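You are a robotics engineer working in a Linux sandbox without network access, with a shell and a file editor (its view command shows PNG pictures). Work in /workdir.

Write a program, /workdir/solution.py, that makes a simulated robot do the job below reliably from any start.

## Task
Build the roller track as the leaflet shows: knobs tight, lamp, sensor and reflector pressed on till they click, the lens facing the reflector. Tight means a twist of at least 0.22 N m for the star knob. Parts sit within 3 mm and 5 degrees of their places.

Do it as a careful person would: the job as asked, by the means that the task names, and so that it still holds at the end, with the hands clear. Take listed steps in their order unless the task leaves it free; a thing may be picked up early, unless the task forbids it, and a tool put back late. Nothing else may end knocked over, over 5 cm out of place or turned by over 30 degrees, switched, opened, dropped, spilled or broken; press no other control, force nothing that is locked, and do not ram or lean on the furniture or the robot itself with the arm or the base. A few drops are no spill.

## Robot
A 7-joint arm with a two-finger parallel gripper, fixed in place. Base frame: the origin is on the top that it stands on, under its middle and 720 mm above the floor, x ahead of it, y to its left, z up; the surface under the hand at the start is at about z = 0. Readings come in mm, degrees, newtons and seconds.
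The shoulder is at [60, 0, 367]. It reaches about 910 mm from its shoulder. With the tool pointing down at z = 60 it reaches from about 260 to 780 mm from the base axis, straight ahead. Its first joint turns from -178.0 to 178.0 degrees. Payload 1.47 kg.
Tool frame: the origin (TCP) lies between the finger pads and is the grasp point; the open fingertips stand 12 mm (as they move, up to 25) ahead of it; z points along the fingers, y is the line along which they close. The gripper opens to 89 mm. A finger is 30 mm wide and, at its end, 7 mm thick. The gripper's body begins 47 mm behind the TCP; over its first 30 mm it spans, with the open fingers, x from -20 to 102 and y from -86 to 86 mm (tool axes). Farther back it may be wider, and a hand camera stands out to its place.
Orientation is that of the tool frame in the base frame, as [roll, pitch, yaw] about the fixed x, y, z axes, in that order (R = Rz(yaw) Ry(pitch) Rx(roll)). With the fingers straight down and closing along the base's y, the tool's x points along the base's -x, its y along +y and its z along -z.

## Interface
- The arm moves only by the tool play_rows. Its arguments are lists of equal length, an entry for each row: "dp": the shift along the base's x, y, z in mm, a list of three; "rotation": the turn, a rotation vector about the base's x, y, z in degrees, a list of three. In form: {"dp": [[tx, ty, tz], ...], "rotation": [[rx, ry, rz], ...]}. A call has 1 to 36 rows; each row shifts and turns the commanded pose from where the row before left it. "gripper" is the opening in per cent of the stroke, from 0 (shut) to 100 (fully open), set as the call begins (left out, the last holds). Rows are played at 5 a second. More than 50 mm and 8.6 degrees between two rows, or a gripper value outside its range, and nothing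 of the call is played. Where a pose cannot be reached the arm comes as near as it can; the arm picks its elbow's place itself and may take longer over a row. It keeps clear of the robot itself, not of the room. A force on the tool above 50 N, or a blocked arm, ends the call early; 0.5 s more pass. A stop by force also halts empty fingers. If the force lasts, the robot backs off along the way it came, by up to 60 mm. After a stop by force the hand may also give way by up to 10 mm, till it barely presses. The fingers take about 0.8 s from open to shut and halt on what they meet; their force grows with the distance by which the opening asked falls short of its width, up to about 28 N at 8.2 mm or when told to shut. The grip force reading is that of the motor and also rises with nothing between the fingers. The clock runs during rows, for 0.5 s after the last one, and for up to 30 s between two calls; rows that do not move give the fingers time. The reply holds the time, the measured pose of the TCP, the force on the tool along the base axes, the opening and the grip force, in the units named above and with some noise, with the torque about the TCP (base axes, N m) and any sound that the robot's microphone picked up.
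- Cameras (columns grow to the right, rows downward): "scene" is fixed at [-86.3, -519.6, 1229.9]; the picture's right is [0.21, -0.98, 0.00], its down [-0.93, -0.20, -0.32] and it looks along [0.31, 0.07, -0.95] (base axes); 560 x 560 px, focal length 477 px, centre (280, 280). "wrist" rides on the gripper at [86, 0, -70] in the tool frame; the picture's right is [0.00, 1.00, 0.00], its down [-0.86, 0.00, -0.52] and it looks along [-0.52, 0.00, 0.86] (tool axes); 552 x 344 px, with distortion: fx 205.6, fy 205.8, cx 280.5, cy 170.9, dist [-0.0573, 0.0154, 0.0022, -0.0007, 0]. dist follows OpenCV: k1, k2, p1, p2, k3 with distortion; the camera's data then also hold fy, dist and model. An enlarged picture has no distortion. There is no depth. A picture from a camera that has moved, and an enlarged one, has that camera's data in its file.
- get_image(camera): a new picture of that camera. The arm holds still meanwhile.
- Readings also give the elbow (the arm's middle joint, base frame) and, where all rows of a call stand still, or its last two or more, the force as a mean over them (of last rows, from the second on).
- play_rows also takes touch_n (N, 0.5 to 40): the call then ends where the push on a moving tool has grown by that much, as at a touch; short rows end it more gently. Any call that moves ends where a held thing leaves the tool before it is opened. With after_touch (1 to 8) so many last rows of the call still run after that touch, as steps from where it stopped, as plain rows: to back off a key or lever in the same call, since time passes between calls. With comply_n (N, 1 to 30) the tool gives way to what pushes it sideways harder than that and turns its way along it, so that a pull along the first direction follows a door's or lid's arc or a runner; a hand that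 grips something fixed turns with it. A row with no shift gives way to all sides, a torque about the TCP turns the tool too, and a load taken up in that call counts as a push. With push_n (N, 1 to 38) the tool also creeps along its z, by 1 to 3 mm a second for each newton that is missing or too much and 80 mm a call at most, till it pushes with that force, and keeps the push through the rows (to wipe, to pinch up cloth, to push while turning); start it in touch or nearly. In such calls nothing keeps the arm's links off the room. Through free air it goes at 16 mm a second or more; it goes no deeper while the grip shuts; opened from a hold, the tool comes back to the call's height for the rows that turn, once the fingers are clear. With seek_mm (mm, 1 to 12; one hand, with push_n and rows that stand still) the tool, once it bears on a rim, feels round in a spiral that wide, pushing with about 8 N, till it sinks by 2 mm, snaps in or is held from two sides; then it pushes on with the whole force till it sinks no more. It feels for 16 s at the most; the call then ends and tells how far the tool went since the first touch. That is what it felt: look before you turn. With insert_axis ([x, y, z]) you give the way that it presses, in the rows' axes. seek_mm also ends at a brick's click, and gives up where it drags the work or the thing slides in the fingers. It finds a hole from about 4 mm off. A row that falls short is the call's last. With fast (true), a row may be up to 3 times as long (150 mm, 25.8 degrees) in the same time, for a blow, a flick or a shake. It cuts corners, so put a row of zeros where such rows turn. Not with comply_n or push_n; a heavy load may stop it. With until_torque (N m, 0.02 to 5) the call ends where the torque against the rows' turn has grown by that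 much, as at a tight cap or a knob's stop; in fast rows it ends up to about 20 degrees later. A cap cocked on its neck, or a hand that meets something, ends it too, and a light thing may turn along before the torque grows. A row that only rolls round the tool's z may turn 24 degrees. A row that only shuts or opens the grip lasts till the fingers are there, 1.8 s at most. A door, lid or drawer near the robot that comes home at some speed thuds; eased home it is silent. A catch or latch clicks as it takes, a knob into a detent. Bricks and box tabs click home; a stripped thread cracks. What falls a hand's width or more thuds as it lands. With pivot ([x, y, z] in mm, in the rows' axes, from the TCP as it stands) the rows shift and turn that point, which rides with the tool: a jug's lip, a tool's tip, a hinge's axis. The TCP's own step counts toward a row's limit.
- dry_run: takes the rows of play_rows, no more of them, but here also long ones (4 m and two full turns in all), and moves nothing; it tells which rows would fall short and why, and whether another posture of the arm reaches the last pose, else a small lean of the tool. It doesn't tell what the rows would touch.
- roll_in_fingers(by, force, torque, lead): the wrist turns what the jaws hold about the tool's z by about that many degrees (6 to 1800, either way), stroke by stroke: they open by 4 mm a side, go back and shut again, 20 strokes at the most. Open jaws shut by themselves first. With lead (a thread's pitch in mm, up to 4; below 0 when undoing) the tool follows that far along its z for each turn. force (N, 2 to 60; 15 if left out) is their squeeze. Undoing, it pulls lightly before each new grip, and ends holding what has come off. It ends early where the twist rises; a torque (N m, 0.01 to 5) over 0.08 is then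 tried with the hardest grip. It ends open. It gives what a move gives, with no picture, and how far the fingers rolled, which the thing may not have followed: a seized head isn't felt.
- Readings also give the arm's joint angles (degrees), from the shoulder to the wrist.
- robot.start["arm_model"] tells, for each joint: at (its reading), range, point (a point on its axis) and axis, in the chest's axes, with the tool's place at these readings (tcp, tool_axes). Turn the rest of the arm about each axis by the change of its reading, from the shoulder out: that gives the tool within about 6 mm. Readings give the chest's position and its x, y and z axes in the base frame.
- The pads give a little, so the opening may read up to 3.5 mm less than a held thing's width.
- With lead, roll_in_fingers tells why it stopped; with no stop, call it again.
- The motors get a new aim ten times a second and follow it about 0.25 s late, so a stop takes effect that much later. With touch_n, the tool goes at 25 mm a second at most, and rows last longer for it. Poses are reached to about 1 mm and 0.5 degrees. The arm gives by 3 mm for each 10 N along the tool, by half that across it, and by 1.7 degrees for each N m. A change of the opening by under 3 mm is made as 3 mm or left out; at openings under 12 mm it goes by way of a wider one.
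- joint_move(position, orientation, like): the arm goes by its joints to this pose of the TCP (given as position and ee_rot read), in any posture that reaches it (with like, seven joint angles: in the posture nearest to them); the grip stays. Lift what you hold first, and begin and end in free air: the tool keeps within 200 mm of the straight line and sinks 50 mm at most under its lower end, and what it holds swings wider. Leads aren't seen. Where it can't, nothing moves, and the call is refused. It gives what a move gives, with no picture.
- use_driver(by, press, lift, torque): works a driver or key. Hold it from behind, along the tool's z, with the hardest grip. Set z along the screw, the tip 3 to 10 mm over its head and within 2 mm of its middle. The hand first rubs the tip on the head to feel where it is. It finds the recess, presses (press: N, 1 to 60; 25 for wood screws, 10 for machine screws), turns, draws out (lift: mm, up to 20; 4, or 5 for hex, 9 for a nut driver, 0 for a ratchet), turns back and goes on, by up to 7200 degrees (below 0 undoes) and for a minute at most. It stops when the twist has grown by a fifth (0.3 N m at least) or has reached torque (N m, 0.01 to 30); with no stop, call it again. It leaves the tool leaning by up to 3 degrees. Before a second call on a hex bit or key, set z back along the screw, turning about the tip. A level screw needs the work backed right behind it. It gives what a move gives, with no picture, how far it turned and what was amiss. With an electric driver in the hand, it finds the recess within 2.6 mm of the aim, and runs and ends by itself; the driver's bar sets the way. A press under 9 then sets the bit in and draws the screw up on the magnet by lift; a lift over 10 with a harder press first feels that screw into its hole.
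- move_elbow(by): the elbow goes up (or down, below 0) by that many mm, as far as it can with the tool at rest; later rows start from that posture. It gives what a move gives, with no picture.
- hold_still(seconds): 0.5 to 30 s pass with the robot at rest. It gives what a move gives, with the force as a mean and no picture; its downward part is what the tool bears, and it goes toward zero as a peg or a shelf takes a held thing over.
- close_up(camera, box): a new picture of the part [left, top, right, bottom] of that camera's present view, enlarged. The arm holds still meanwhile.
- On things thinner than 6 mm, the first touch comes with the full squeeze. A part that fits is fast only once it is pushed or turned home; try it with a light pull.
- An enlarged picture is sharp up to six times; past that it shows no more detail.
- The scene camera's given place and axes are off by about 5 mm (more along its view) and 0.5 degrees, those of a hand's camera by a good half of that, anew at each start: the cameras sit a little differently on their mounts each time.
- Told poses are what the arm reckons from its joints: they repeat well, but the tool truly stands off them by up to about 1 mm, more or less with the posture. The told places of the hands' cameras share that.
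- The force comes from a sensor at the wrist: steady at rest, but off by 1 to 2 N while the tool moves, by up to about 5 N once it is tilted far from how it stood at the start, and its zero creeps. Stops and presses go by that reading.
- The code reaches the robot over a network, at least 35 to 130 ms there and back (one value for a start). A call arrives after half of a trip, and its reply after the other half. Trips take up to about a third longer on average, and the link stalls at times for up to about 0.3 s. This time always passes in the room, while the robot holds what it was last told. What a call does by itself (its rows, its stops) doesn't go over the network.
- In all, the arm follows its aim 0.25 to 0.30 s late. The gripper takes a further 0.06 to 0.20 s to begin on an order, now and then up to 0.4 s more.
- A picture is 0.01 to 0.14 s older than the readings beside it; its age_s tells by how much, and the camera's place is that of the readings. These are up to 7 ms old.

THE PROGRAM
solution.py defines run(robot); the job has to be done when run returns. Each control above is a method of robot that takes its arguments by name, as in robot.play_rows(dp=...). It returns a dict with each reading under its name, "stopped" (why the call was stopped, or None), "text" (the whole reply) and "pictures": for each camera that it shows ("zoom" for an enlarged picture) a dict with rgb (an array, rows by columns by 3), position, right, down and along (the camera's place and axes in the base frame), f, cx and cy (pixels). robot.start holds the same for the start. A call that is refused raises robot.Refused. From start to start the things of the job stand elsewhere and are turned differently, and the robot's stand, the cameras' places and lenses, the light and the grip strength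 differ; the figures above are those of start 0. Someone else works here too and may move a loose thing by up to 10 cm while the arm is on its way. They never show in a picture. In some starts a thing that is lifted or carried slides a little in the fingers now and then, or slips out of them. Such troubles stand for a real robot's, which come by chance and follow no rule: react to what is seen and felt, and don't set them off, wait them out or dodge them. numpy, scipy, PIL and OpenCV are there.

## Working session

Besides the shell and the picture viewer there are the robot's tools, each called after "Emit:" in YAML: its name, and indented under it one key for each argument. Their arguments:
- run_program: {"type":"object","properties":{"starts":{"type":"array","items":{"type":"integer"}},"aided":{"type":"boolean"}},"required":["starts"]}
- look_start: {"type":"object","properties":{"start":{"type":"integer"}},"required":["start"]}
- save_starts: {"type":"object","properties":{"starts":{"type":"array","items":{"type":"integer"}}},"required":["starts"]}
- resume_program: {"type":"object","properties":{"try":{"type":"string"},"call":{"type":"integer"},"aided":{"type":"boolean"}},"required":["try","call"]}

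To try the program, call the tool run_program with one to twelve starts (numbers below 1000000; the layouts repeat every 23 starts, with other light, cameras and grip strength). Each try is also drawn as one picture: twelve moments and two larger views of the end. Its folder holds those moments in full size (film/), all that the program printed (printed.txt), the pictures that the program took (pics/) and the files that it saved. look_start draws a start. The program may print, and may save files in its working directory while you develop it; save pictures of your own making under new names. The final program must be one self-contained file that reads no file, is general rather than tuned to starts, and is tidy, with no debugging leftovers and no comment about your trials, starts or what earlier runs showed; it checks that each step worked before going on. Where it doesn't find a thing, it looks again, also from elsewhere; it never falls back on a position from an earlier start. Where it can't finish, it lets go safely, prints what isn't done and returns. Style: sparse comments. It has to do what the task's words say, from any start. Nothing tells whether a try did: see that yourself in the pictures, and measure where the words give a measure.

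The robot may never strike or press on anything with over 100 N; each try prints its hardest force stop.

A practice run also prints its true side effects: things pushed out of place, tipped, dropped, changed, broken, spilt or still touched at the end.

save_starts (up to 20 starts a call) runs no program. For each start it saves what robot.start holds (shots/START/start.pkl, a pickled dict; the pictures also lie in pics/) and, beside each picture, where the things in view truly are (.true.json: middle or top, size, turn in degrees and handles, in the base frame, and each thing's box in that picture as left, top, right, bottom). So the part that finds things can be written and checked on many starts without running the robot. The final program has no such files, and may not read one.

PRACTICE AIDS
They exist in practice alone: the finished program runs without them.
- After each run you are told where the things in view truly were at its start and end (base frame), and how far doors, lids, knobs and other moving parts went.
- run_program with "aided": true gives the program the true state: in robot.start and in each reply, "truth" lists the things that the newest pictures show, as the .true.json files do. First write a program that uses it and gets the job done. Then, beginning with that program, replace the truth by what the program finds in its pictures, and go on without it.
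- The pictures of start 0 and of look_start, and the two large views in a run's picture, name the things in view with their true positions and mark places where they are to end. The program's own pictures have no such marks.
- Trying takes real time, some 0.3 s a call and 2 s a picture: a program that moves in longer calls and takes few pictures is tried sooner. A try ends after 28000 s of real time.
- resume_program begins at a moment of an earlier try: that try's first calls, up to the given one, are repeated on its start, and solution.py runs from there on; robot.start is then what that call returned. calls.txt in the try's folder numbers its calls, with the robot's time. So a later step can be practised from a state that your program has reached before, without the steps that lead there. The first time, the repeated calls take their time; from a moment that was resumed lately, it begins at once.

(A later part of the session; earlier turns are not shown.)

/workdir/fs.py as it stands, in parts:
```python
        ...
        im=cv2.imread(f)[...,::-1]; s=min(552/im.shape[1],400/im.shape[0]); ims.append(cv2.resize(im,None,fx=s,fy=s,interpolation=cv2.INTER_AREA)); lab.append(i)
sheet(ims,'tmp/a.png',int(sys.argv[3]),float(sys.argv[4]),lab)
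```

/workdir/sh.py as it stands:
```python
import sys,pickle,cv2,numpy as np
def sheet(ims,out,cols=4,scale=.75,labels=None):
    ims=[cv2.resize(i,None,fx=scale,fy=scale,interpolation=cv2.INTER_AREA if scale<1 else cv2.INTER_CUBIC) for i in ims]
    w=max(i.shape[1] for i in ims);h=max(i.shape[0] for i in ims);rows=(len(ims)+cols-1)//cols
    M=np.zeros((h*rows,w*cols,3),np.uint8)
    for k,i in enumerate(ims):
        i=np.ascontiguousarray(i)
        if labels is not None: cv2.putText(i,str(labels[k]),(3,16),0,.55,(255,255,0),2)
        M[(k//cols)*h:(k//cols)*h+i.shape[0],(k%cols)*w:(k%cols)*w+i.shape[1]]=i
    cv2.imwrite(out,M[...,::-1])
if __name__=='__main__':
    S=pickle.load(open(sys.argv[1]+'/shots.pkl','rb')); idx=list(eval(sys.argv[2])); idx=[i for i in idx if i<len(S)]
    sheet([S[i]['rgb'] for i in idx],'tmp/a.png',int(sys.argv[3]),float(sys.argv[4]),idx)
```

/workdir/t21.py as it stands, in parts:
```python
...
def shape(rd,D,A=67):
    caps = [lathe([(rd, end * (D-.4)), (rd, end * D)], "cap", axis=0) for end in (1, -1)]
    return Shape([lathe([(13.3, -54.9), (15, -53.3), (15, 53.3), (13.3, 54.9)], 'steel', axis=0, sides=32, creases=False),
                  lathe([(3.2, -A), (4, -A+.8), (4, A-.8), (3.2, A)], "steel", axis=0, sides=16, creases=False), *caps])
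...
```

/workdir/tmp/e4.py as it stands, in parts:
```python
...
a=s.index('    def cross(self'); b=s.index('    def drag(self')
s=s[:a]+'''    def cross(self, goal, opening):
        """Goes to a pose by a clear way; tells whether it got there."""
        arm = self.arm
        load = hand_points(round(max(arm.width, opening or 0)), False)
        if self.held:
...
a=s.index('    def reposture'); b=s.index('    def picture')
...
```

```bash
cd /workdir; sed -n 894,925p runs/029_start59/log.txt | cut -c1-260; echo; sed -n 955,973p runs/029_start59/log.txt | cut -c1-260
```

```text
    . 1427.7 play_ [-0.0 -0.8 0.3] {'gripper': 69.7} p[446.7 -647.7 113.1] r[-179.8 18.0 150.0] F[-0.5 -1.3 0.6] T[0.22 -0.03 0.04] w62.0/0.0 q[-50 66 -20 58 37 47 131]  
    . 1429.6 play_ [8.4 -4.5 -28.3] {'touch_n': 6} p[455.7 -652.5 85.6] r[179.7 18.0 149.9] F[-0.2 -2.0 0.4] T[0.31 0.01 0.06] w62.0/0.2 q[-52 72 -19 50 37 48 132]  
    . 1432.2 play_ [11.4 -6.6 -43.6] {'touch_n': 6} p[466.8 -659.0 40.9] r[-179.8 17.8 150.0] F[-0.5 -1.5 0.9] T[0.24 -0.02 0.05] w62.0/0.1 q[-54 84 -19 34 35 50 137]  
    . 1433.6 play_ [0.0 0.0 0.0] {'gripper': 0.0} p[467.0 -658.9 41.9] r[-179.9 17.8 150.0] F[-0.33 -1.57 0.67] T[0.26 0.01 0.05] w30.0/27.7 q[-54 84 -19 34 35 50 136]  
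    . 1437.3 play_ [0.0 0.0 75.0] {'touch_n': 12} p[467.3 -659.0 116.0] r[-179.9 17.8 150.0] F[-0.2 -1.8 0.3] T[0.29 0.01 0.05] w30.0/27.8 q[-52 73 -20 44 35 52 136]  
    . 1438.4 hold_  {'seconds': 0.5} p[467.3 -659.0 115.8] r[-179.9 17.8 150.0] F[-0.5 -1.58 0.39] T[0.25 -0.04 0.05] w30.0/28.2 q[-52 73 -20 44 35 52 136]  
    # picture 89
  hand#89 H0 -2.4 -0.7 1.6 0.0 0.65
    . 1444.5 play_ [-105.1 635.2 12.9] {} p[362.2 -24.0 129.4] r[179.8 17.9 -150.1] F[0.3 -0.2 -0.1] T[0.05 0.06 0.0] w30.0/27.8 q[41 -10 -43 170 49 3 100]  
    . 1445.4 move_  {'by': 200} p[362.3 -24.0 129.4] r[179.8 17.8 -150.1] F[-0.4 -0.6 -0.1] T[0.1 -0.01 0.01] w30.0/27.8 q[41 -10 -43 170 49 3 100]  {'out of reach approached as far as the arm can': 'row 1'}
    . 1446.5 hold_  {'seconds': 0.5} p[362.3 -24.0 129.4] r[179.8 17.8 -150.1] F[-0.23 -0.52 -0.15] T[0.11 0.0 0.01] w30.0/27.6 q[41 -10 -43 170 49 3 100]  
    # picture 90
  hand#90 H1 -0.7 0.2 1.5 0.9 0.68
    . 1447.6 play_ [-1.2 -0.5 -7.6] {} p[360.6 -24.4 121.9] r[-179.6 18.8 -149.4] F[-0.4 -0.5 -0.1] T[0.09 -0.03 0.0] w30.0/27.7 q[63 -11 -62 169 63 0 86]  
    . 1450.2 play_ [0.5 -0.1 -31.1] {'touch_n': 4} p[362.0 -24.0 102.7] r[-179.7 19.0 -149.9] F[0.9 1.0 0.4] T[0.1 -0.03 -0.01] w30.0/27.7 q[95 -22 -95 166 68 -13 77] stopped in row 10: the force on the tool changed by as much as was asked; the commanded pose 
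  touch [1.17289249 0.33699391 6.94626316]
    . 1452.4 play_ [0.0 0.0 0.0] {'push_n': 7 'insert_axis': [0 0 -1] 'comply_n': 1} p[363.5 -23.3 94.1] r[179.9 19.4 -150.0] F[1.4 0.34 2.23] T[0.11 -0.01 0.01] w30.0/27.9 q[98 -28 -100 166 65 -18 77]  
  felt [ 2.79032457  1.44365543 -1.59173164]
    . 1454.6 play_ [0.0 0.0 0.0] {'push_n': 12 'insert_axis': [0 0 -1]} p[363.8 -23.4 93.8] r[-179.9 19.5 -149.9] F[-1.06 -0.16 11.36] T[0.12 0.02 0.01] w30.0/28.0 q[98 -29 -100 166 65 -19 77]  
    . 1457.5 play_ [0.0 0.0 0.0] {'push_n': 19 'insert_axis': [0 0 -1]} p[363.6 -22.8 92.5] r[179.8 19.6 -150.0] F[-1.0 1.05 18.17] T[0.14 -0.11 0.03] w29.5/27.5 q[98 -29 -100 166 64 -19 77] stopped in row 8: the force on the tool passed its limit at 50 N (the
    . 1458.5 play_ [0.0 0.0 0.0] {'push_n': 25 'insert_axis': [0 0 -1]} p[363.5 -23.0 92.4] r[179.9 19.5 -149.9] F[-4.13 -2.69 13.96] T[0.05 0.02 -0.01] w29.5/27.8 q[98 -29 -100 166 64 -19 77] stopped in row 2: the force on the tool passed its limit at 50 N (t
    . 1459.6 play_ [0.0 0.0 0.0] {'push_n': 31 'insert_axis': [0 0 -1]} p[363.8 -23.3 92.7] r[180.0 19.5 -149.8] F[-3.76 -0.95 16.67] T[0.11 0.03 0.02] w29.5/27.7 q[98 -29 -100 166 64 -19 77] stopped in row 3: the force on the tool passed its limit at 50 N (th
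    . 1460.9 play_ [0.0 0.0 0.0] {'push_n': 37 'insert_axis': [0 0 -1]} p[364.0 -22.6 93.6] r[180.0 19.7 -149.7] F[-7.1 -2.22 27.57] T[0.21 -0.01 0.02] w29.5/28.0 q[98 -29 -100 166 64 -19 77] stopped in row 4: the force on the tool passed its limit at 52 N (th
    . 1462.3 play_ [0.0 0.0 4.0] {} p[363.6 -22.8 96.5] r[180.0 19.6 -149.8] F[-0.3 -0.6 -0.2] T[0.1 -0.01 0.01] w29.5/27.8 q[97 -27 -98 166 66 -17 77]  
    . 1463.9 play_ [0.0 0.0 5.0] {'touch_n': 3} p[363.9 -23.0 101.9] r[180.0 19.6 -149.8] F[-0.1 -0.5 -0.2] T[0.09 0.02 0.0] w29.5/28.0 q[95 -24 -95 166 68 -14 76]  
    . 1465.0 hold_  {'seconds': 0.5} p[363.9 -23.0 101.9] r[-179.9 19.6 -149.8] F[-0.21 -0.47 -0.13] T[0.09 0.04 0.02] w29.5/27.8 q[95 -24 -95 166 68 -14 76]  
  pull [-0.21 -0.47 -0.13] None
TROUBLE the signal lamp doesn't click on
    . 1467.7 play_ [0.0 0.0 48.1] {'touch_n': 12} p[363.6 -23.1 149.8] r[180.0 19.6 -149.8] F[-0.8 -0.8 0.1] T[0.12 -0.07 0.0] w29.5/28.2 q[20 -16 -24 172 39 7 107]  
    . 1468.8 hold_  {'seconds': 0.5} p[363.9 -23.2 149.8] r[180.0 19.6 -149.8] F[-0.45 -0.7 -0.09] T[0.14 -0.05 0.01] w29.5/27.8 q[20 -16 -24 172 39 7 107]  
    # picture 91
  hand#91 H0 0.9 0.0 -3.4 0.0 0.70

    . 1543.1 play_ [0.0 0.0 0.0] {'gripper': 0.0} p[90.2 -340.9 42.3] r[-179.9 0.0 44.7] F[0.27 -0.68 0.89] T[0.09 0.09 -0.02] w29.5/27.9 q[-56 24 -19 150 45 11 -163]  
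    . 1546.8 play_ [0.0 0.0 75.0] {'touch_n': 12} p[90.4 -340.4 117.2] r[-179.9 0.0 44.7] F[0.2 -0.4 0.2] T[0.06 0.05 -0.02] w29.5/27.8 q[-36 5 -46 155 11 21 -137]  
    . 1547.9 hold_  {'seconds': 0.5} p[90.5 -340.5 117.1] r[-179.9 0.0 44.7] F[0.22 -0.64 0.12] T[0.05 0.07 -0.02] w29.5/27.8 q[-36 6 -46 155 11 21 -137]  
    # picture 98
  hand#98 H0 0.6 0.1 -0.2 -0.0 0.68
    . 1552.7 play_ [278.1 319.8 11.4] {} p[368.2 -20.6 128.7] r[179.8 -0.2 90.3] F[0.4 -0.7 0.4] T[0.11 0.07 -0.02] w29.5/27.8 q[4 -4 -8 162 -1 22 -94]  
    . 1553.8 hold_  {'seconds': 0.5} p[368.1 -20.9 128.8] r[179.8 -0.2 90.2] F[0.46 -0.74 0.32] T[0.08 0.06 -0.03] w29.5/27.8 q[4 -4 -8 162 -1 22 -94]  
    # picture 99
  hand#99 H0 0.1 -0.1 -0.3 -0.0 0.67
    . 1554.9 play_ [0.5 0.1 -8.6] {} p[369.1 -21.3 119.8] r[-179.6 0.1 90.2] F[0.7 -0.5 0.3] T[0.07 0.13 -0.02] w29.5/28.0 q[4 -2 -8 161 -1 21 -93]  
    . 1557.9 play_ [-0.5 0.5 -30.6] {'touch_n': 4} p[368.8 -21.0 95.8] r[180.0 0.3 89.8] F[0.4 -1.2 1.4] T[0.11 0.11 -0.03] w29.5/27.6 q[4 4 -8 162 1 14 -94] stopped in row 12: the force on the tool changed by as much as was asked; the commanded pose now lies 
  touch [ 0.24341723 -0.43700309  1.5946637 ]
    . 1560.1 play_ [0.0 0.0 0.0] {'push_n': 12 'insert_axis': [0 0 -1]} p[369.2 -21.5 95.5] r[-180.0 -0.2 89.8] F[-3.11 -1.09 11.58] T[0.11 0.26 -0.02] w29.5/27.9 q[4 4 -7 161 3 14 -96]  
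    . 1562.3 play_ [0.0 0.0 0.0] {'push_n': 19 'insert_axis': [0 0 -1]} p[369.0 -21.4 94.5] r[-179.9 -0.1 89.8] F[-5.95 -2.34 18.26] T[0.09 0.37 0.02] w29.5/28.0 q[4 5 -7 161 3 14 -96]  {'heard': 'snap'}
    . 1564.0 play_ [0.0 0.0 0.0] {'gripper': 47.2} p[368.8 -21.4 94.4] r[-179.9 -0.1 89.8] F[0.5 -0.9 0.66] T[0.12 0.09 -0.02] w42.5/0.0 q[4 5 -7 161 3 14 -96]  
    . 1565.8 play_ [0.1 -0.1 60.0] {} p[368.9 -21.2 148.5] r[179.7 0.0 89.8] F[0.3 -0.8 0.3] T[0.12 0.07 -0.02] w42.5/0.0 q[3 -9 -8 162 -3 27 -92]  
    . 1566.9 hold_  {'seconds': 0.5} p[368.9 -21.2 148.3] r[179.7 0.0 89.8] F[0.38 -0.77 0.4] T[0.11 0.12 -0.03] w42.5/0.1 q[3 -9 -8 162 -3 27 -92]  
    # picture 100
  confirm signal lamp off [0.6 0.1 0.  0.  0.  0.4] quality 0.88 tones 0.84
```

```bash
cd /workdir; for s in 50 52 53 55 63; do echo == $s; awk '/^STEP 15/{f=1} f' runs/029_start$s/log.txt | grep -v -E "^    #|joint|confirm" | grep -E "hand#|touch \[|felt|TROUBLE|grasp|push_n|pull" | sed -E 's/\{.push_n.: ([0-9]+)[^}]*\}/push\1/; s/stopped in row.*/STOP/; s/ q\[[^]]*\]//' | cut -c1-170 | head -40; done
```

```text
== 50
  grasp signal lamp cost 8.7 hold [ 0.  0. 28.] open 62 direct True z [ 0.18 -0.46 -0.87] rest 0
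  grasp signal lamp cost 8.4 hold [ 0.  0. 28.] open 62 direct True z [ 0.18 -0.46 -0.87] rest 0
  hand#134 H1 0.9 0.3 4.0 -8.5 0.67
  hand#135 H0 4.2 0.7 -5.1 -0.0 0.79
  touch [ 0.21155688  0.41711234 18.58503791]
    . 1913.2 play_ [0.0 0.0 0.0] push7 p[361.4 -129.1 107.2] r[179.9 -33.0 45.2] F[-0.34 0.2 6.88] T[0.11 0.03 0.06] w29.5/28.3  
  felt [ 0.11840863  0.4910836  18.62648039]
  hand#136 H0 0.9 0.6 -1.5 -0.0 0.78
  touch [ 0.1173458   0.21565421 20.15544433]
    . 1920.4 play_ [0.0 0.0 0.0] push7 p[361.6 -129.1 107.1] r[-179.9 -32.8 44.6] F[-0.01 -0.04 6.75] T[0.13 0.08 0.09] w29.5/27.8  
  felt [ 0.20636177  0.3838432  20.21621386]
  hand#137 H0 0.2 0.8 0.1 -0.0 0.78
  touch [-0.42763859 -1.46850211 17.43261229]
    . 1927.6 play_ [0.0 0.0 0.0] push7 p[359.5 -130.5 96.1] r[-179.8 -32.4 45.1] F[-1.01 -0.09 3.91] T[0.2 0.18 0.08] w29.5/27.8  
  felt [-2.01054418 -0.89915079  9.15254485]
  hand#138 H0 -0.7 0.4 0.5 0.0 0.84
  touch [ 0.23176711  2.1533524  19.45807304]
    . 1935.3 play_ [0.0 0.0 0.0] push7 p[361.6 -127.3 107.1] r[179.9 -32.5 44.8] F[0.4 0.21 6.25] T[0.12 0.05 0.1] w29.5/27.8  
  felt [ 0.05089757  1.91033178 19.39792141]
  hand#139 H0 -0.1 0.8 0.1 -0.0 0.80
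  touch [ 1.93583198  0.42849388 19.14451328]
    . 1942.4 play_ [0.0 0.0 0.0] push7 p[363.7 -129.4 107.1] r[-179.8 -32.6 44.8] F[0.25 0.6 6.68] T[0.11 0.06 0.06] w29.5/27.9  
  felt [ 2.03352337 -0.03803827 19.26261562]
  hand#140 H0 -0.2 0.4 0.2 -0.0 0.82
  touch [-1.88607315 -0.91013502 10.93536348]
    . 1950.2 play_ [0.0 0.0 0.0] push7 p[360.2 -130.3 96.1] r[-179.2 -32.4 44.8] F[-0.56 -0.57 5.17] T[0.03 0.12 0.1] w29.5/27.9  
  felt [-1.89509112 -0.82366954  7.97729   ]
TROUBLE the signal lamp won't go on
  hand#141 H0 -0.1 0.6 0.1 0.0 0.86
  hand#142 H1 -5.8 0.1 6.0 9.5 0.80
  grasp signal lamp cost 0.0 hold [ 0.  0. 28.] open 52 direct True z [-0. -0. -1.] rest 0
  grasp signal lamp cost -0.0 hold [ 0.  0. 28.] open 52 direct True z [-0. -0. -1.] rest 0
  hand#148 H0 -0.4 -0.5 0.1 0.0 0.75
  hand#149 H2 -10.9 -0.4 15.2 5.8 0.58
  touch [ 0.21469998 -0.36655571 -3.55021711]
    . 2043.8 play_ [0.0 0.0 0.0] push12 p[381.4 -132.5 104.1] r[180.0 5.7 -44.9] F[-1.49 -0.64 11.31] T[0.17 0.22 0.02] w29.5/27.9  
    . 2046.0 play_ [0.0 0.0 0.0] push19 p[383.5 -134.2 101.5] r[-180.0 5.4 -44.9] F[-0.07 -1.9 15.91] T[0.19 0.27 0.01] w29.5/27.6  
    . 2048.2 play_ [0.0 0.0 0.0] push25 p[385.4 -135.5 98.8] r[179.6 5.0 -44.9] F[0.2 -3.34 22.85] T[0.05 0.34 0.08] w30.0/27.4  
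    . 2050.4 play_ [0.0 0.0 0.0] push31 p[385.4 -135.5 98.8] r[179.6 5.0 -44.9] F[-1.06 -1.71 30.41] T[0.08 0.37 0.06] w30.0/27.8  
    . 2052.7 play_ [0.0 0.0 0.0] push37 p[385.5 -135.6 98.7] r[179.6 5.1 -44.9] F[-3.48 -1.18 36.36] T[0.15 0.42 0.04] w30.0/28.4  
== 52
  grasp signal lamp cost 2.5 hold [ 0.  0. 28.] open 52 direct True z [ 0.3  -0.08 -0.95] rest 0
  grasp signal lamp cost 1.7 hold [ 0.  0. 28.] open 52 direct True z [ 0.3  -0.08 -0.95] rest 0
  hand#165 H1 -4.3 0.0 6.9 1.4 0.72
  hand#166 H0 -1.4 -0.2 2.0 -0.0 0.60
  touch [0.37907531 0.34538577 0.59053914]
    . 2105.9 play_ [0.0 0.0 0.0] push12 p[417.0 106.0 104.5] r[-179.7 -16.8 15.0] F[-2.08 0.07 11.5] T[-0.18 0.12 0.0] w29.5/28.0  
    . 2108.2 play_ [0.0 0.0 0.0] push19 p[417.6 106.0 104.4] r[-179.7 -16.9 14.9] F[-3.66 -0.38 18.31] T[-0.21 0.26 -0.02] w29.5/27.3  
    . 2110.5 play_ [0.0 0.0 0.0] push25 p[419.9 106.5 102.6] r[-179.7 -17.3 14.9] F[-3.33 -0.58 22.91] T[-0.24 0.19 -0.02] w29.9/28.5  
    . 2112.8 play_ [0.0 0.0 0.0] push31 p[420.1 106.4 98.3] r[-179.6 -17.8 14.9] F[-4.15 -1.4 28.49] T[-0.2 -0.03 0.01] w30.2/28.0  
    . 2115.1 play_ [0.0 0.0 0.0] push37 p[420.0 106.4 98.2] r[-179.6 -17.9 14.9] F[-7.19 -2.62 36.14] T[-0.21 0.0 0.03] w30.2/27.7  
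  pull [-4.26 -1.59 16.88] None
TROUBLE the signal lamp doesn't click on
  hand#167 H1 0.8 -0.0 2.6 -14.0 0.49
  hand#168 H1 2.0 -0.1 -1.1 -5.8 0.78
  grasp signal lamp cost 0.1 hold [ 0.  0. 28.] open 52 direct True z [-0.  0. -1.] rest 0
  grasp signal lamp cost -0.1 hold [ 0.  0. 28.] open 52 direct True z [-0.  0. -1.] rest 0
  hand#177 H0 -0.1 -0.2 0.2 -0.0 0.67
  hand#178 H0 -0.3 0.0 -0.1 0.0 0.66
  touch [ 0.1062313  -0.19447711  1.28554126]
    . 2223.6 play_ [0.0 0.0 0.0] push12 p[416.7 105.4 95.0] r[-179.7 0.1 120.1] F[-6.05 -2.34 11.59] T[-0.18 0.18 0.01] w29.9/28.0  {'heard': 'snap'}
== 53
  grasp signal lamp cost 1.7 hold [ 0.  0. 28.] open 39 direct True z [ 0.07 -0.07 -0.99] rest 0
  grasp signal lamp cost 1.1 hold [ 0.  0. 28.] open 39 direct True z [ 0.07 -0.07 -0.99] rest 0
  hand#89 H1 -3.4 -0.3 5.6 0.0 0.73
  hand#90 H1 -4.0 -0.9 6.5 0.9 0.49
  touch [ 1.03900443 -0.08417608 -1.21326465]
    . 1318.4 play_ [0.0 0.0 0.0] push12 p[375.8 -121.4 105.1] r[179.7 -5.3 -14.8] F[-0.64 1.29 11.1] T[0.0 -0.04 -0.02] w30.1/28.0  
    . 1320.6 play_ [0.0 0.0 0.0] push19 p[379.0 -122.2 102.5] r[179.5 -5.6 -14.7] F[0.58 1.64 16.76] T[-0.05 0.02 -0.01] w30.1/28.2  
    . 1322.8 play_ [0.0 0.0 0.0] push25 p[381.5 -122.9 98.6] r[179.6 -6.1 -14.8] F[3.24 1.44 21.74] T[-0.03 -0.08 -0.04] w30.4/27.4  
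    . 1325.0 play_ [0.0 0.0 0.0] push31 p[381.5 -122.8 98.6] r[179.5 -6.1 -14.7] F[0.79 2.36 30.9] T[0.01 -0.01 -0.03] w30.4/28.0  
    . 1327.2 play_ [0.0 0.0 0.0] push37 p[381.6 -122.7 98.6] r[179.4 -6.1 -14.6] F[-1.04 3.04 36.46] T[0.06 0.01 -0.01] w30.4/28.0  
  pull [-0.92  0.32  0.96] STOP
TROUBLE the signal lamp doesn't click on
  hand#92 H45 5.9 -0.3 -2.6 -34.0 0.48
  hand#93 H0 1.5 0.1 -2.4 0.0 0.86
  grasp signal lamp cost -0.0 hold [ 0.  0. 28.] open 52 direct True z [ 0.  0. -1.] rest 0
  grasp signal lamp cost -0.0 hold [ 0.  0. 28.] open 52 direct True z [ 0.  0. -1.] rest 0
  hand#102 H0 0.4 -0.7 0.4 -0.0 0.68
  hand#103 H0 0.3 -0.5 -0.5 0.0 0.66
  touch [0.28958498 0.08255292 1.49228721]
    . 1446.6 play_ [0.0 0.0 0.0] push12 p[368.9 -120.9 94.8] r[-179.9 0.0 74.8] F[-3.12 0.05 12.14] T[-0.01 0.07 -0.02] w29.4/27.9  {'heard': 'snap'}
== 55
  grasp signal lamp cost 3.3 hold [ 0.  0. 28.] open 52 direct True z [ 0.2  -0.35 -0.91] rest 0
  grasp signal lamp cost 2.5 hold [ 0.  0. 28.] open 52 direct True z [ 0.2  -0.35 -0.91] rest 0
  hand#88 H1 1.5 0.0 0.7 -9.5 0.69
  hand#89 H0 3.7 -0.1 -5.3 0.0 0.71
  touch [-0.05011534 -1.74465892 16.32520689]
    . 1487.4 play_ [0.0 0.0 0.0] push7 p[363.1 -130.3 94.5] r[179.7 -33.5 60.4] F[0.33 0.44 2.38] T[-0.34 0.13 -0.02] w29.6/27.7  
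  felt [-0.48556102 -2.21406472  9.04272761]
  hand#90 H0 0.2 -0.4 -0.1 0.0 0.77
  touch [-0.68580551 -1.82472142 12.71595118]
    . 1496.0 play_ [0.0 0.0 0.0] push7 p[363.2 -130.4 93.8] r[179.9 -33.5 60.1] F[-0.2 1.31 4.68] T[-0.34 0.2 0.02] w29.6/28.3  
  felt [-0.3901432  -2.19238471  8.51924204]
  hand#91 H0 0.0 -0.2 0.1 -0.0 0.73
  touch [-0.367121   -1.91137848  9.35550344]
    . 1504.7 play_ [0.0 0.0 0.0] push7 p[363.4 -130.6 94.0] r[180.0 -33.7 60.2] F[-0.06 2.39 5.85] T[-0.3 0.15 0.03] w29.6/27.8  
  felt [-0.16795039 -2.2013939   8.67313238]
  hand#92 H0 -0.4 -0.1 0.3 0.0 0.75
  touch [ 0.04514254  1.01074767 19.04534783]
    . 1512.8 play_ [0.0 0.0 0.0] push7 p[363.5 -127.4 104.2] r[-179.9 -33.4 60.0] F[0.08 1.46 6.19] T[-0.46 0.18 -0.02] w29.6/27.8  
  felt [-0.26595127  0.70189032 18.34431947]
  hand#93 H0 0.0 -0.3 0.0 0.0 0.80
  touch [1.85628177e+00 2.84249951e-03 1.88318626e+01]
    . 1520.1 play_ [0.0 0.0 0.0] push7 p[363.2 -130.1 98.6] r[-179.6 -33.5 59.9] F[-0.89 0.17 3.32] T[-0.42 0.13 -0.02] w29.6/28.2  
  felt [-0.64997959 -1.82507655 12.74952661]
  hand#94 H0 -0.3 -0.4 -0.0 0.0 0.74
  touch [-0.70905122 -0.9542631  16.04156692]
    . 1528.0 play_ [0.0 0.0 0.0] push7 p[362.9 -130.0 93.8] r[179.4 -33.4 60.6] F[0.95 0.46 2.82] T[-0.33 0.09 -0.03] w29.6/28.0  
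  felt [-0.70630562 -2.24358242  7.75921329]
TROUBLE the signal lamp won't go on
  hand#95 H0 0.4 -0.2 -0.0 -0.0 0.83
  hand#96 H1 -6.7 -0.0 5.6 9.7 0.82
  grasp signal lamp cost -0.0 hold [ 0.  0. 28.] open 52 direct True z [-0. -0. -1.] rest 0
  grasp signal lamp cost -0.0 hold [ 0.  0. 28.] open 52 direct True z [-0. -0. -1.] rest 0
  hand#102 H0 -0.1 -0.1 0.2 -0.0 0.75
  hand#103 H0 0.1 -0.0 -0.7 -0.0 0.59
  touch [0.18272834 0.49524166 1.56572012]
    . 1623.0 play_ [0.0 0.0 0.0] push12 p[369.2 -119.5 95.5] r[-179.9 -0.3 -44.8] F[-1.51 2.58 11.33] T[-0.16 0.18 0.01] w29.6/27.9  
    . 1625.2 play_ [0.0 0.0 0.0] push19 p[368.9 -119.2 94.3] r[-179.9 -0.2 -44.8] F[-4.01 3.95 18.55] T[-0.14 0.28 0.0] w29.6/27.7  {'heard': 'snap'}
== 63
  grasp signal lamp cost 8.8 hold [ 0.  0. 28.] open 62 direct True z [ 0.18 -0.46 -0.87] rest 0
  grasp signal lamp cost 8.5 hold [ 0.  0. 28.] open 62 direct True z [ 0.18 -0.46 -0.87] rest 0
  hand#88 H1 -9.3 0.6 11.1 2.4 0.59
  hand#89 H0 0.6 0.4 -1.3 -0.0 0.65
  touch [-0.53913012 -0.17331758  5.43747115]
    . 1321.4 play_ [0.0 0.0 0.0] push7 p[351.8 -129.9 103.2] r[-179.9 27.2 -149.9] F[-1.48 0.67 6.31] T[0.04 -0.11 -0.02] w30.0/28.4  
  felt [-0.41399553 -0.17322409  5.40347045]
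  hand#90 H0 0.5 0.3 -0.4 0.0 0.63
  touch [-0.36834035 -0.59420353  5.8672823 ]
    . 1330.4 play_ [0.0 0.0 0.0] push7 p[352.8 -130.0 103.6] r[179.7 26.9 -150.2] F[-1.55 0.57 6.31] T[0.03 -0.13 -0.03] w30.0/27.7  
  felt [-0.2494308  -0.47189745  5.82800023]
  hand#91 H0 -0.5 0.3 0.5 -0.0 0.62
  touch [-0.20480675 -1.548563    5.47819419]
    . 1339.5 play_ [0.0 0.0 0.0] push7 p[352.5 -131.2 103.5] r[179.9 26.6 -150.0] F[-1.23 0.74 6.08] T[0.03 -0.14 -0.03] w30.0/28.4  
  felt [-0.14211424 -1.55934114  5.40941784]
  hand#92 H0 0.1 0.4 -0.4 0.0 0.59
  touch [0.48239665 0.81324627 5.6680925 ]
    . 1348.5 play_ [0.0 0.0 0.0] push7 p[353.4 -128.7 103.4] r[179.8 26.9 -150.3] F[-1.45 0.58 6.18] T[-0.06 -0.12 -0.02] w30.0/28.2  
  felt [0.74059569 0.91487098 5.6961386 ]
  hand#93 H0 0.1 0.3 -0.2 -0.0 0.67
  touch [1.72168907 0.31462734 5.6257271 ]
    . 1357.6 play_ [0.0 0.0 0.0] push7 p[354.6 -129.1 103.2] r[-179.9 26.6 -150.1] F[-1.28 0.75 6.37] T[0.05 -0.11 -0.01] w30.0/28.4  
  felt [1.68651831 0.14757828 5.59018423]
  hand#94 H0 -0.0 0.4 0.1 -0.0 0.62
  touch [-1.73626343  0.09172173  5.69083983]
    . 1366.6 play_ [0.0 0.0 0.0] push7 p[351.1 -129.3 103.3] r[-179.7 26.8 -149.9] F[-1.3 0.49 6.23] T[0.0 -0.09 0.01] w30.0/27.4  
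  felt [-1.54464624 -0.02062833  5.65663199]
TROUBLE the signal lamp won't go on
  hand#95 H0 -0.4 0.5 0.6 0.0 0.66
  hand#96 H0 1.3 0.4 -2.0 -0.0 0.74
  grasp signal lamp cost 1.0 hold [ 0.  0. 28.] open 52 direct True z [ 0. -0. -1.] rest 0
  grasp signal lamp cost 1.0 hold [ 0.  0. 28.] open 52 direct True z [ 0. -0. -1.] rest 0
  hand#105 H0 0.2 -0.1 -0.1 -0.0 0.61
  hand#106 H0 -0.8 0.3 0.7 -0.0 0.72
  touch [ 0.36073548 -0.05866008  7.12702081]
    . 1477.6 play_ [0.0 0.0 0.0] push7 p[369.5 -120.4 95.3] r[180.0 0.0 -119.8] F[-1.05 0.72 4.71] T[-0.01 0.0 0.01] w29.6/27.7  
  felt [0.76719462 0.18194493 0.02768712]
    . 1479.8 play_ [0.0 0.0 0.0] push12 p[369.9 -120.4 95.3] r[180.0 0.1 -119.7] F[-2.44 0.66 11.39] T[0.04 0.03 0.01] w29.6/27.6  
    . 1482.0 play_ [0.0 0.0 0.0] push19 p[369.3 -120.1 94.4] r[179.9 0.1 -119.7] F[-4.77 3.55 18.21] T[0.09 0.11 0.0] w29.6/28.0  {'heard': 'snap'}
```

```bash
cd /workdir; cat fs.py; python3 - <<'E'
import cv2, numpy as np
L=[(53,89),(53,90),(53,102),(52,165),(52,166),(63,88),(55,88),(55,89),(50,134),(50,135),(50,149),(59,90)]
ims=[]
for s,k in L:
    im=cv2.imread(f'runs/029_start{s}/fit{k:03d}.jpg'); h,w=im.shape[:2]; f=380/max(h,w); im=cv2.resize(im,None,fx=f,fy=f,interpolation=cv2.INTER_AREA)
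    c=np.zeros((380,380,3),np.uint8); c[:im.shape[0],:im.shape[1]]=im; cv2.putText(c,f'{s}/{k}',(5,20),0,0.7,(0,255,255),2); ims.append(c)
cv2.imwrite('tmp/a.png',np.vstack([np.hstack(ims[i:i+4]) for i in range(0,12,4)]))
E
```

```text
import sys,glob,cv2
from sh import sheet
d=glob.glob(f'runs/{sys.argv[1]}')[0]; idx=list(eval(sys.argv[2])); ims=[];lab=[]
import os
for i in idx:
    f=f'{d}/fit{i:03d}.jpg'
    if os.path.exists(f):
        im=cv2.imread(f)[...,::-1]; s=min(552/im.shape[1],400/im.shape[0]); ims.append(cv2.resize(im,None,fx=s,fy=s,interpolation=cv2.INTER_AREA)); lab.append(i)
sheet(ims,'tmp/a.png',int(sys.argv[3]),float(sys.argv[4]),lab)
```

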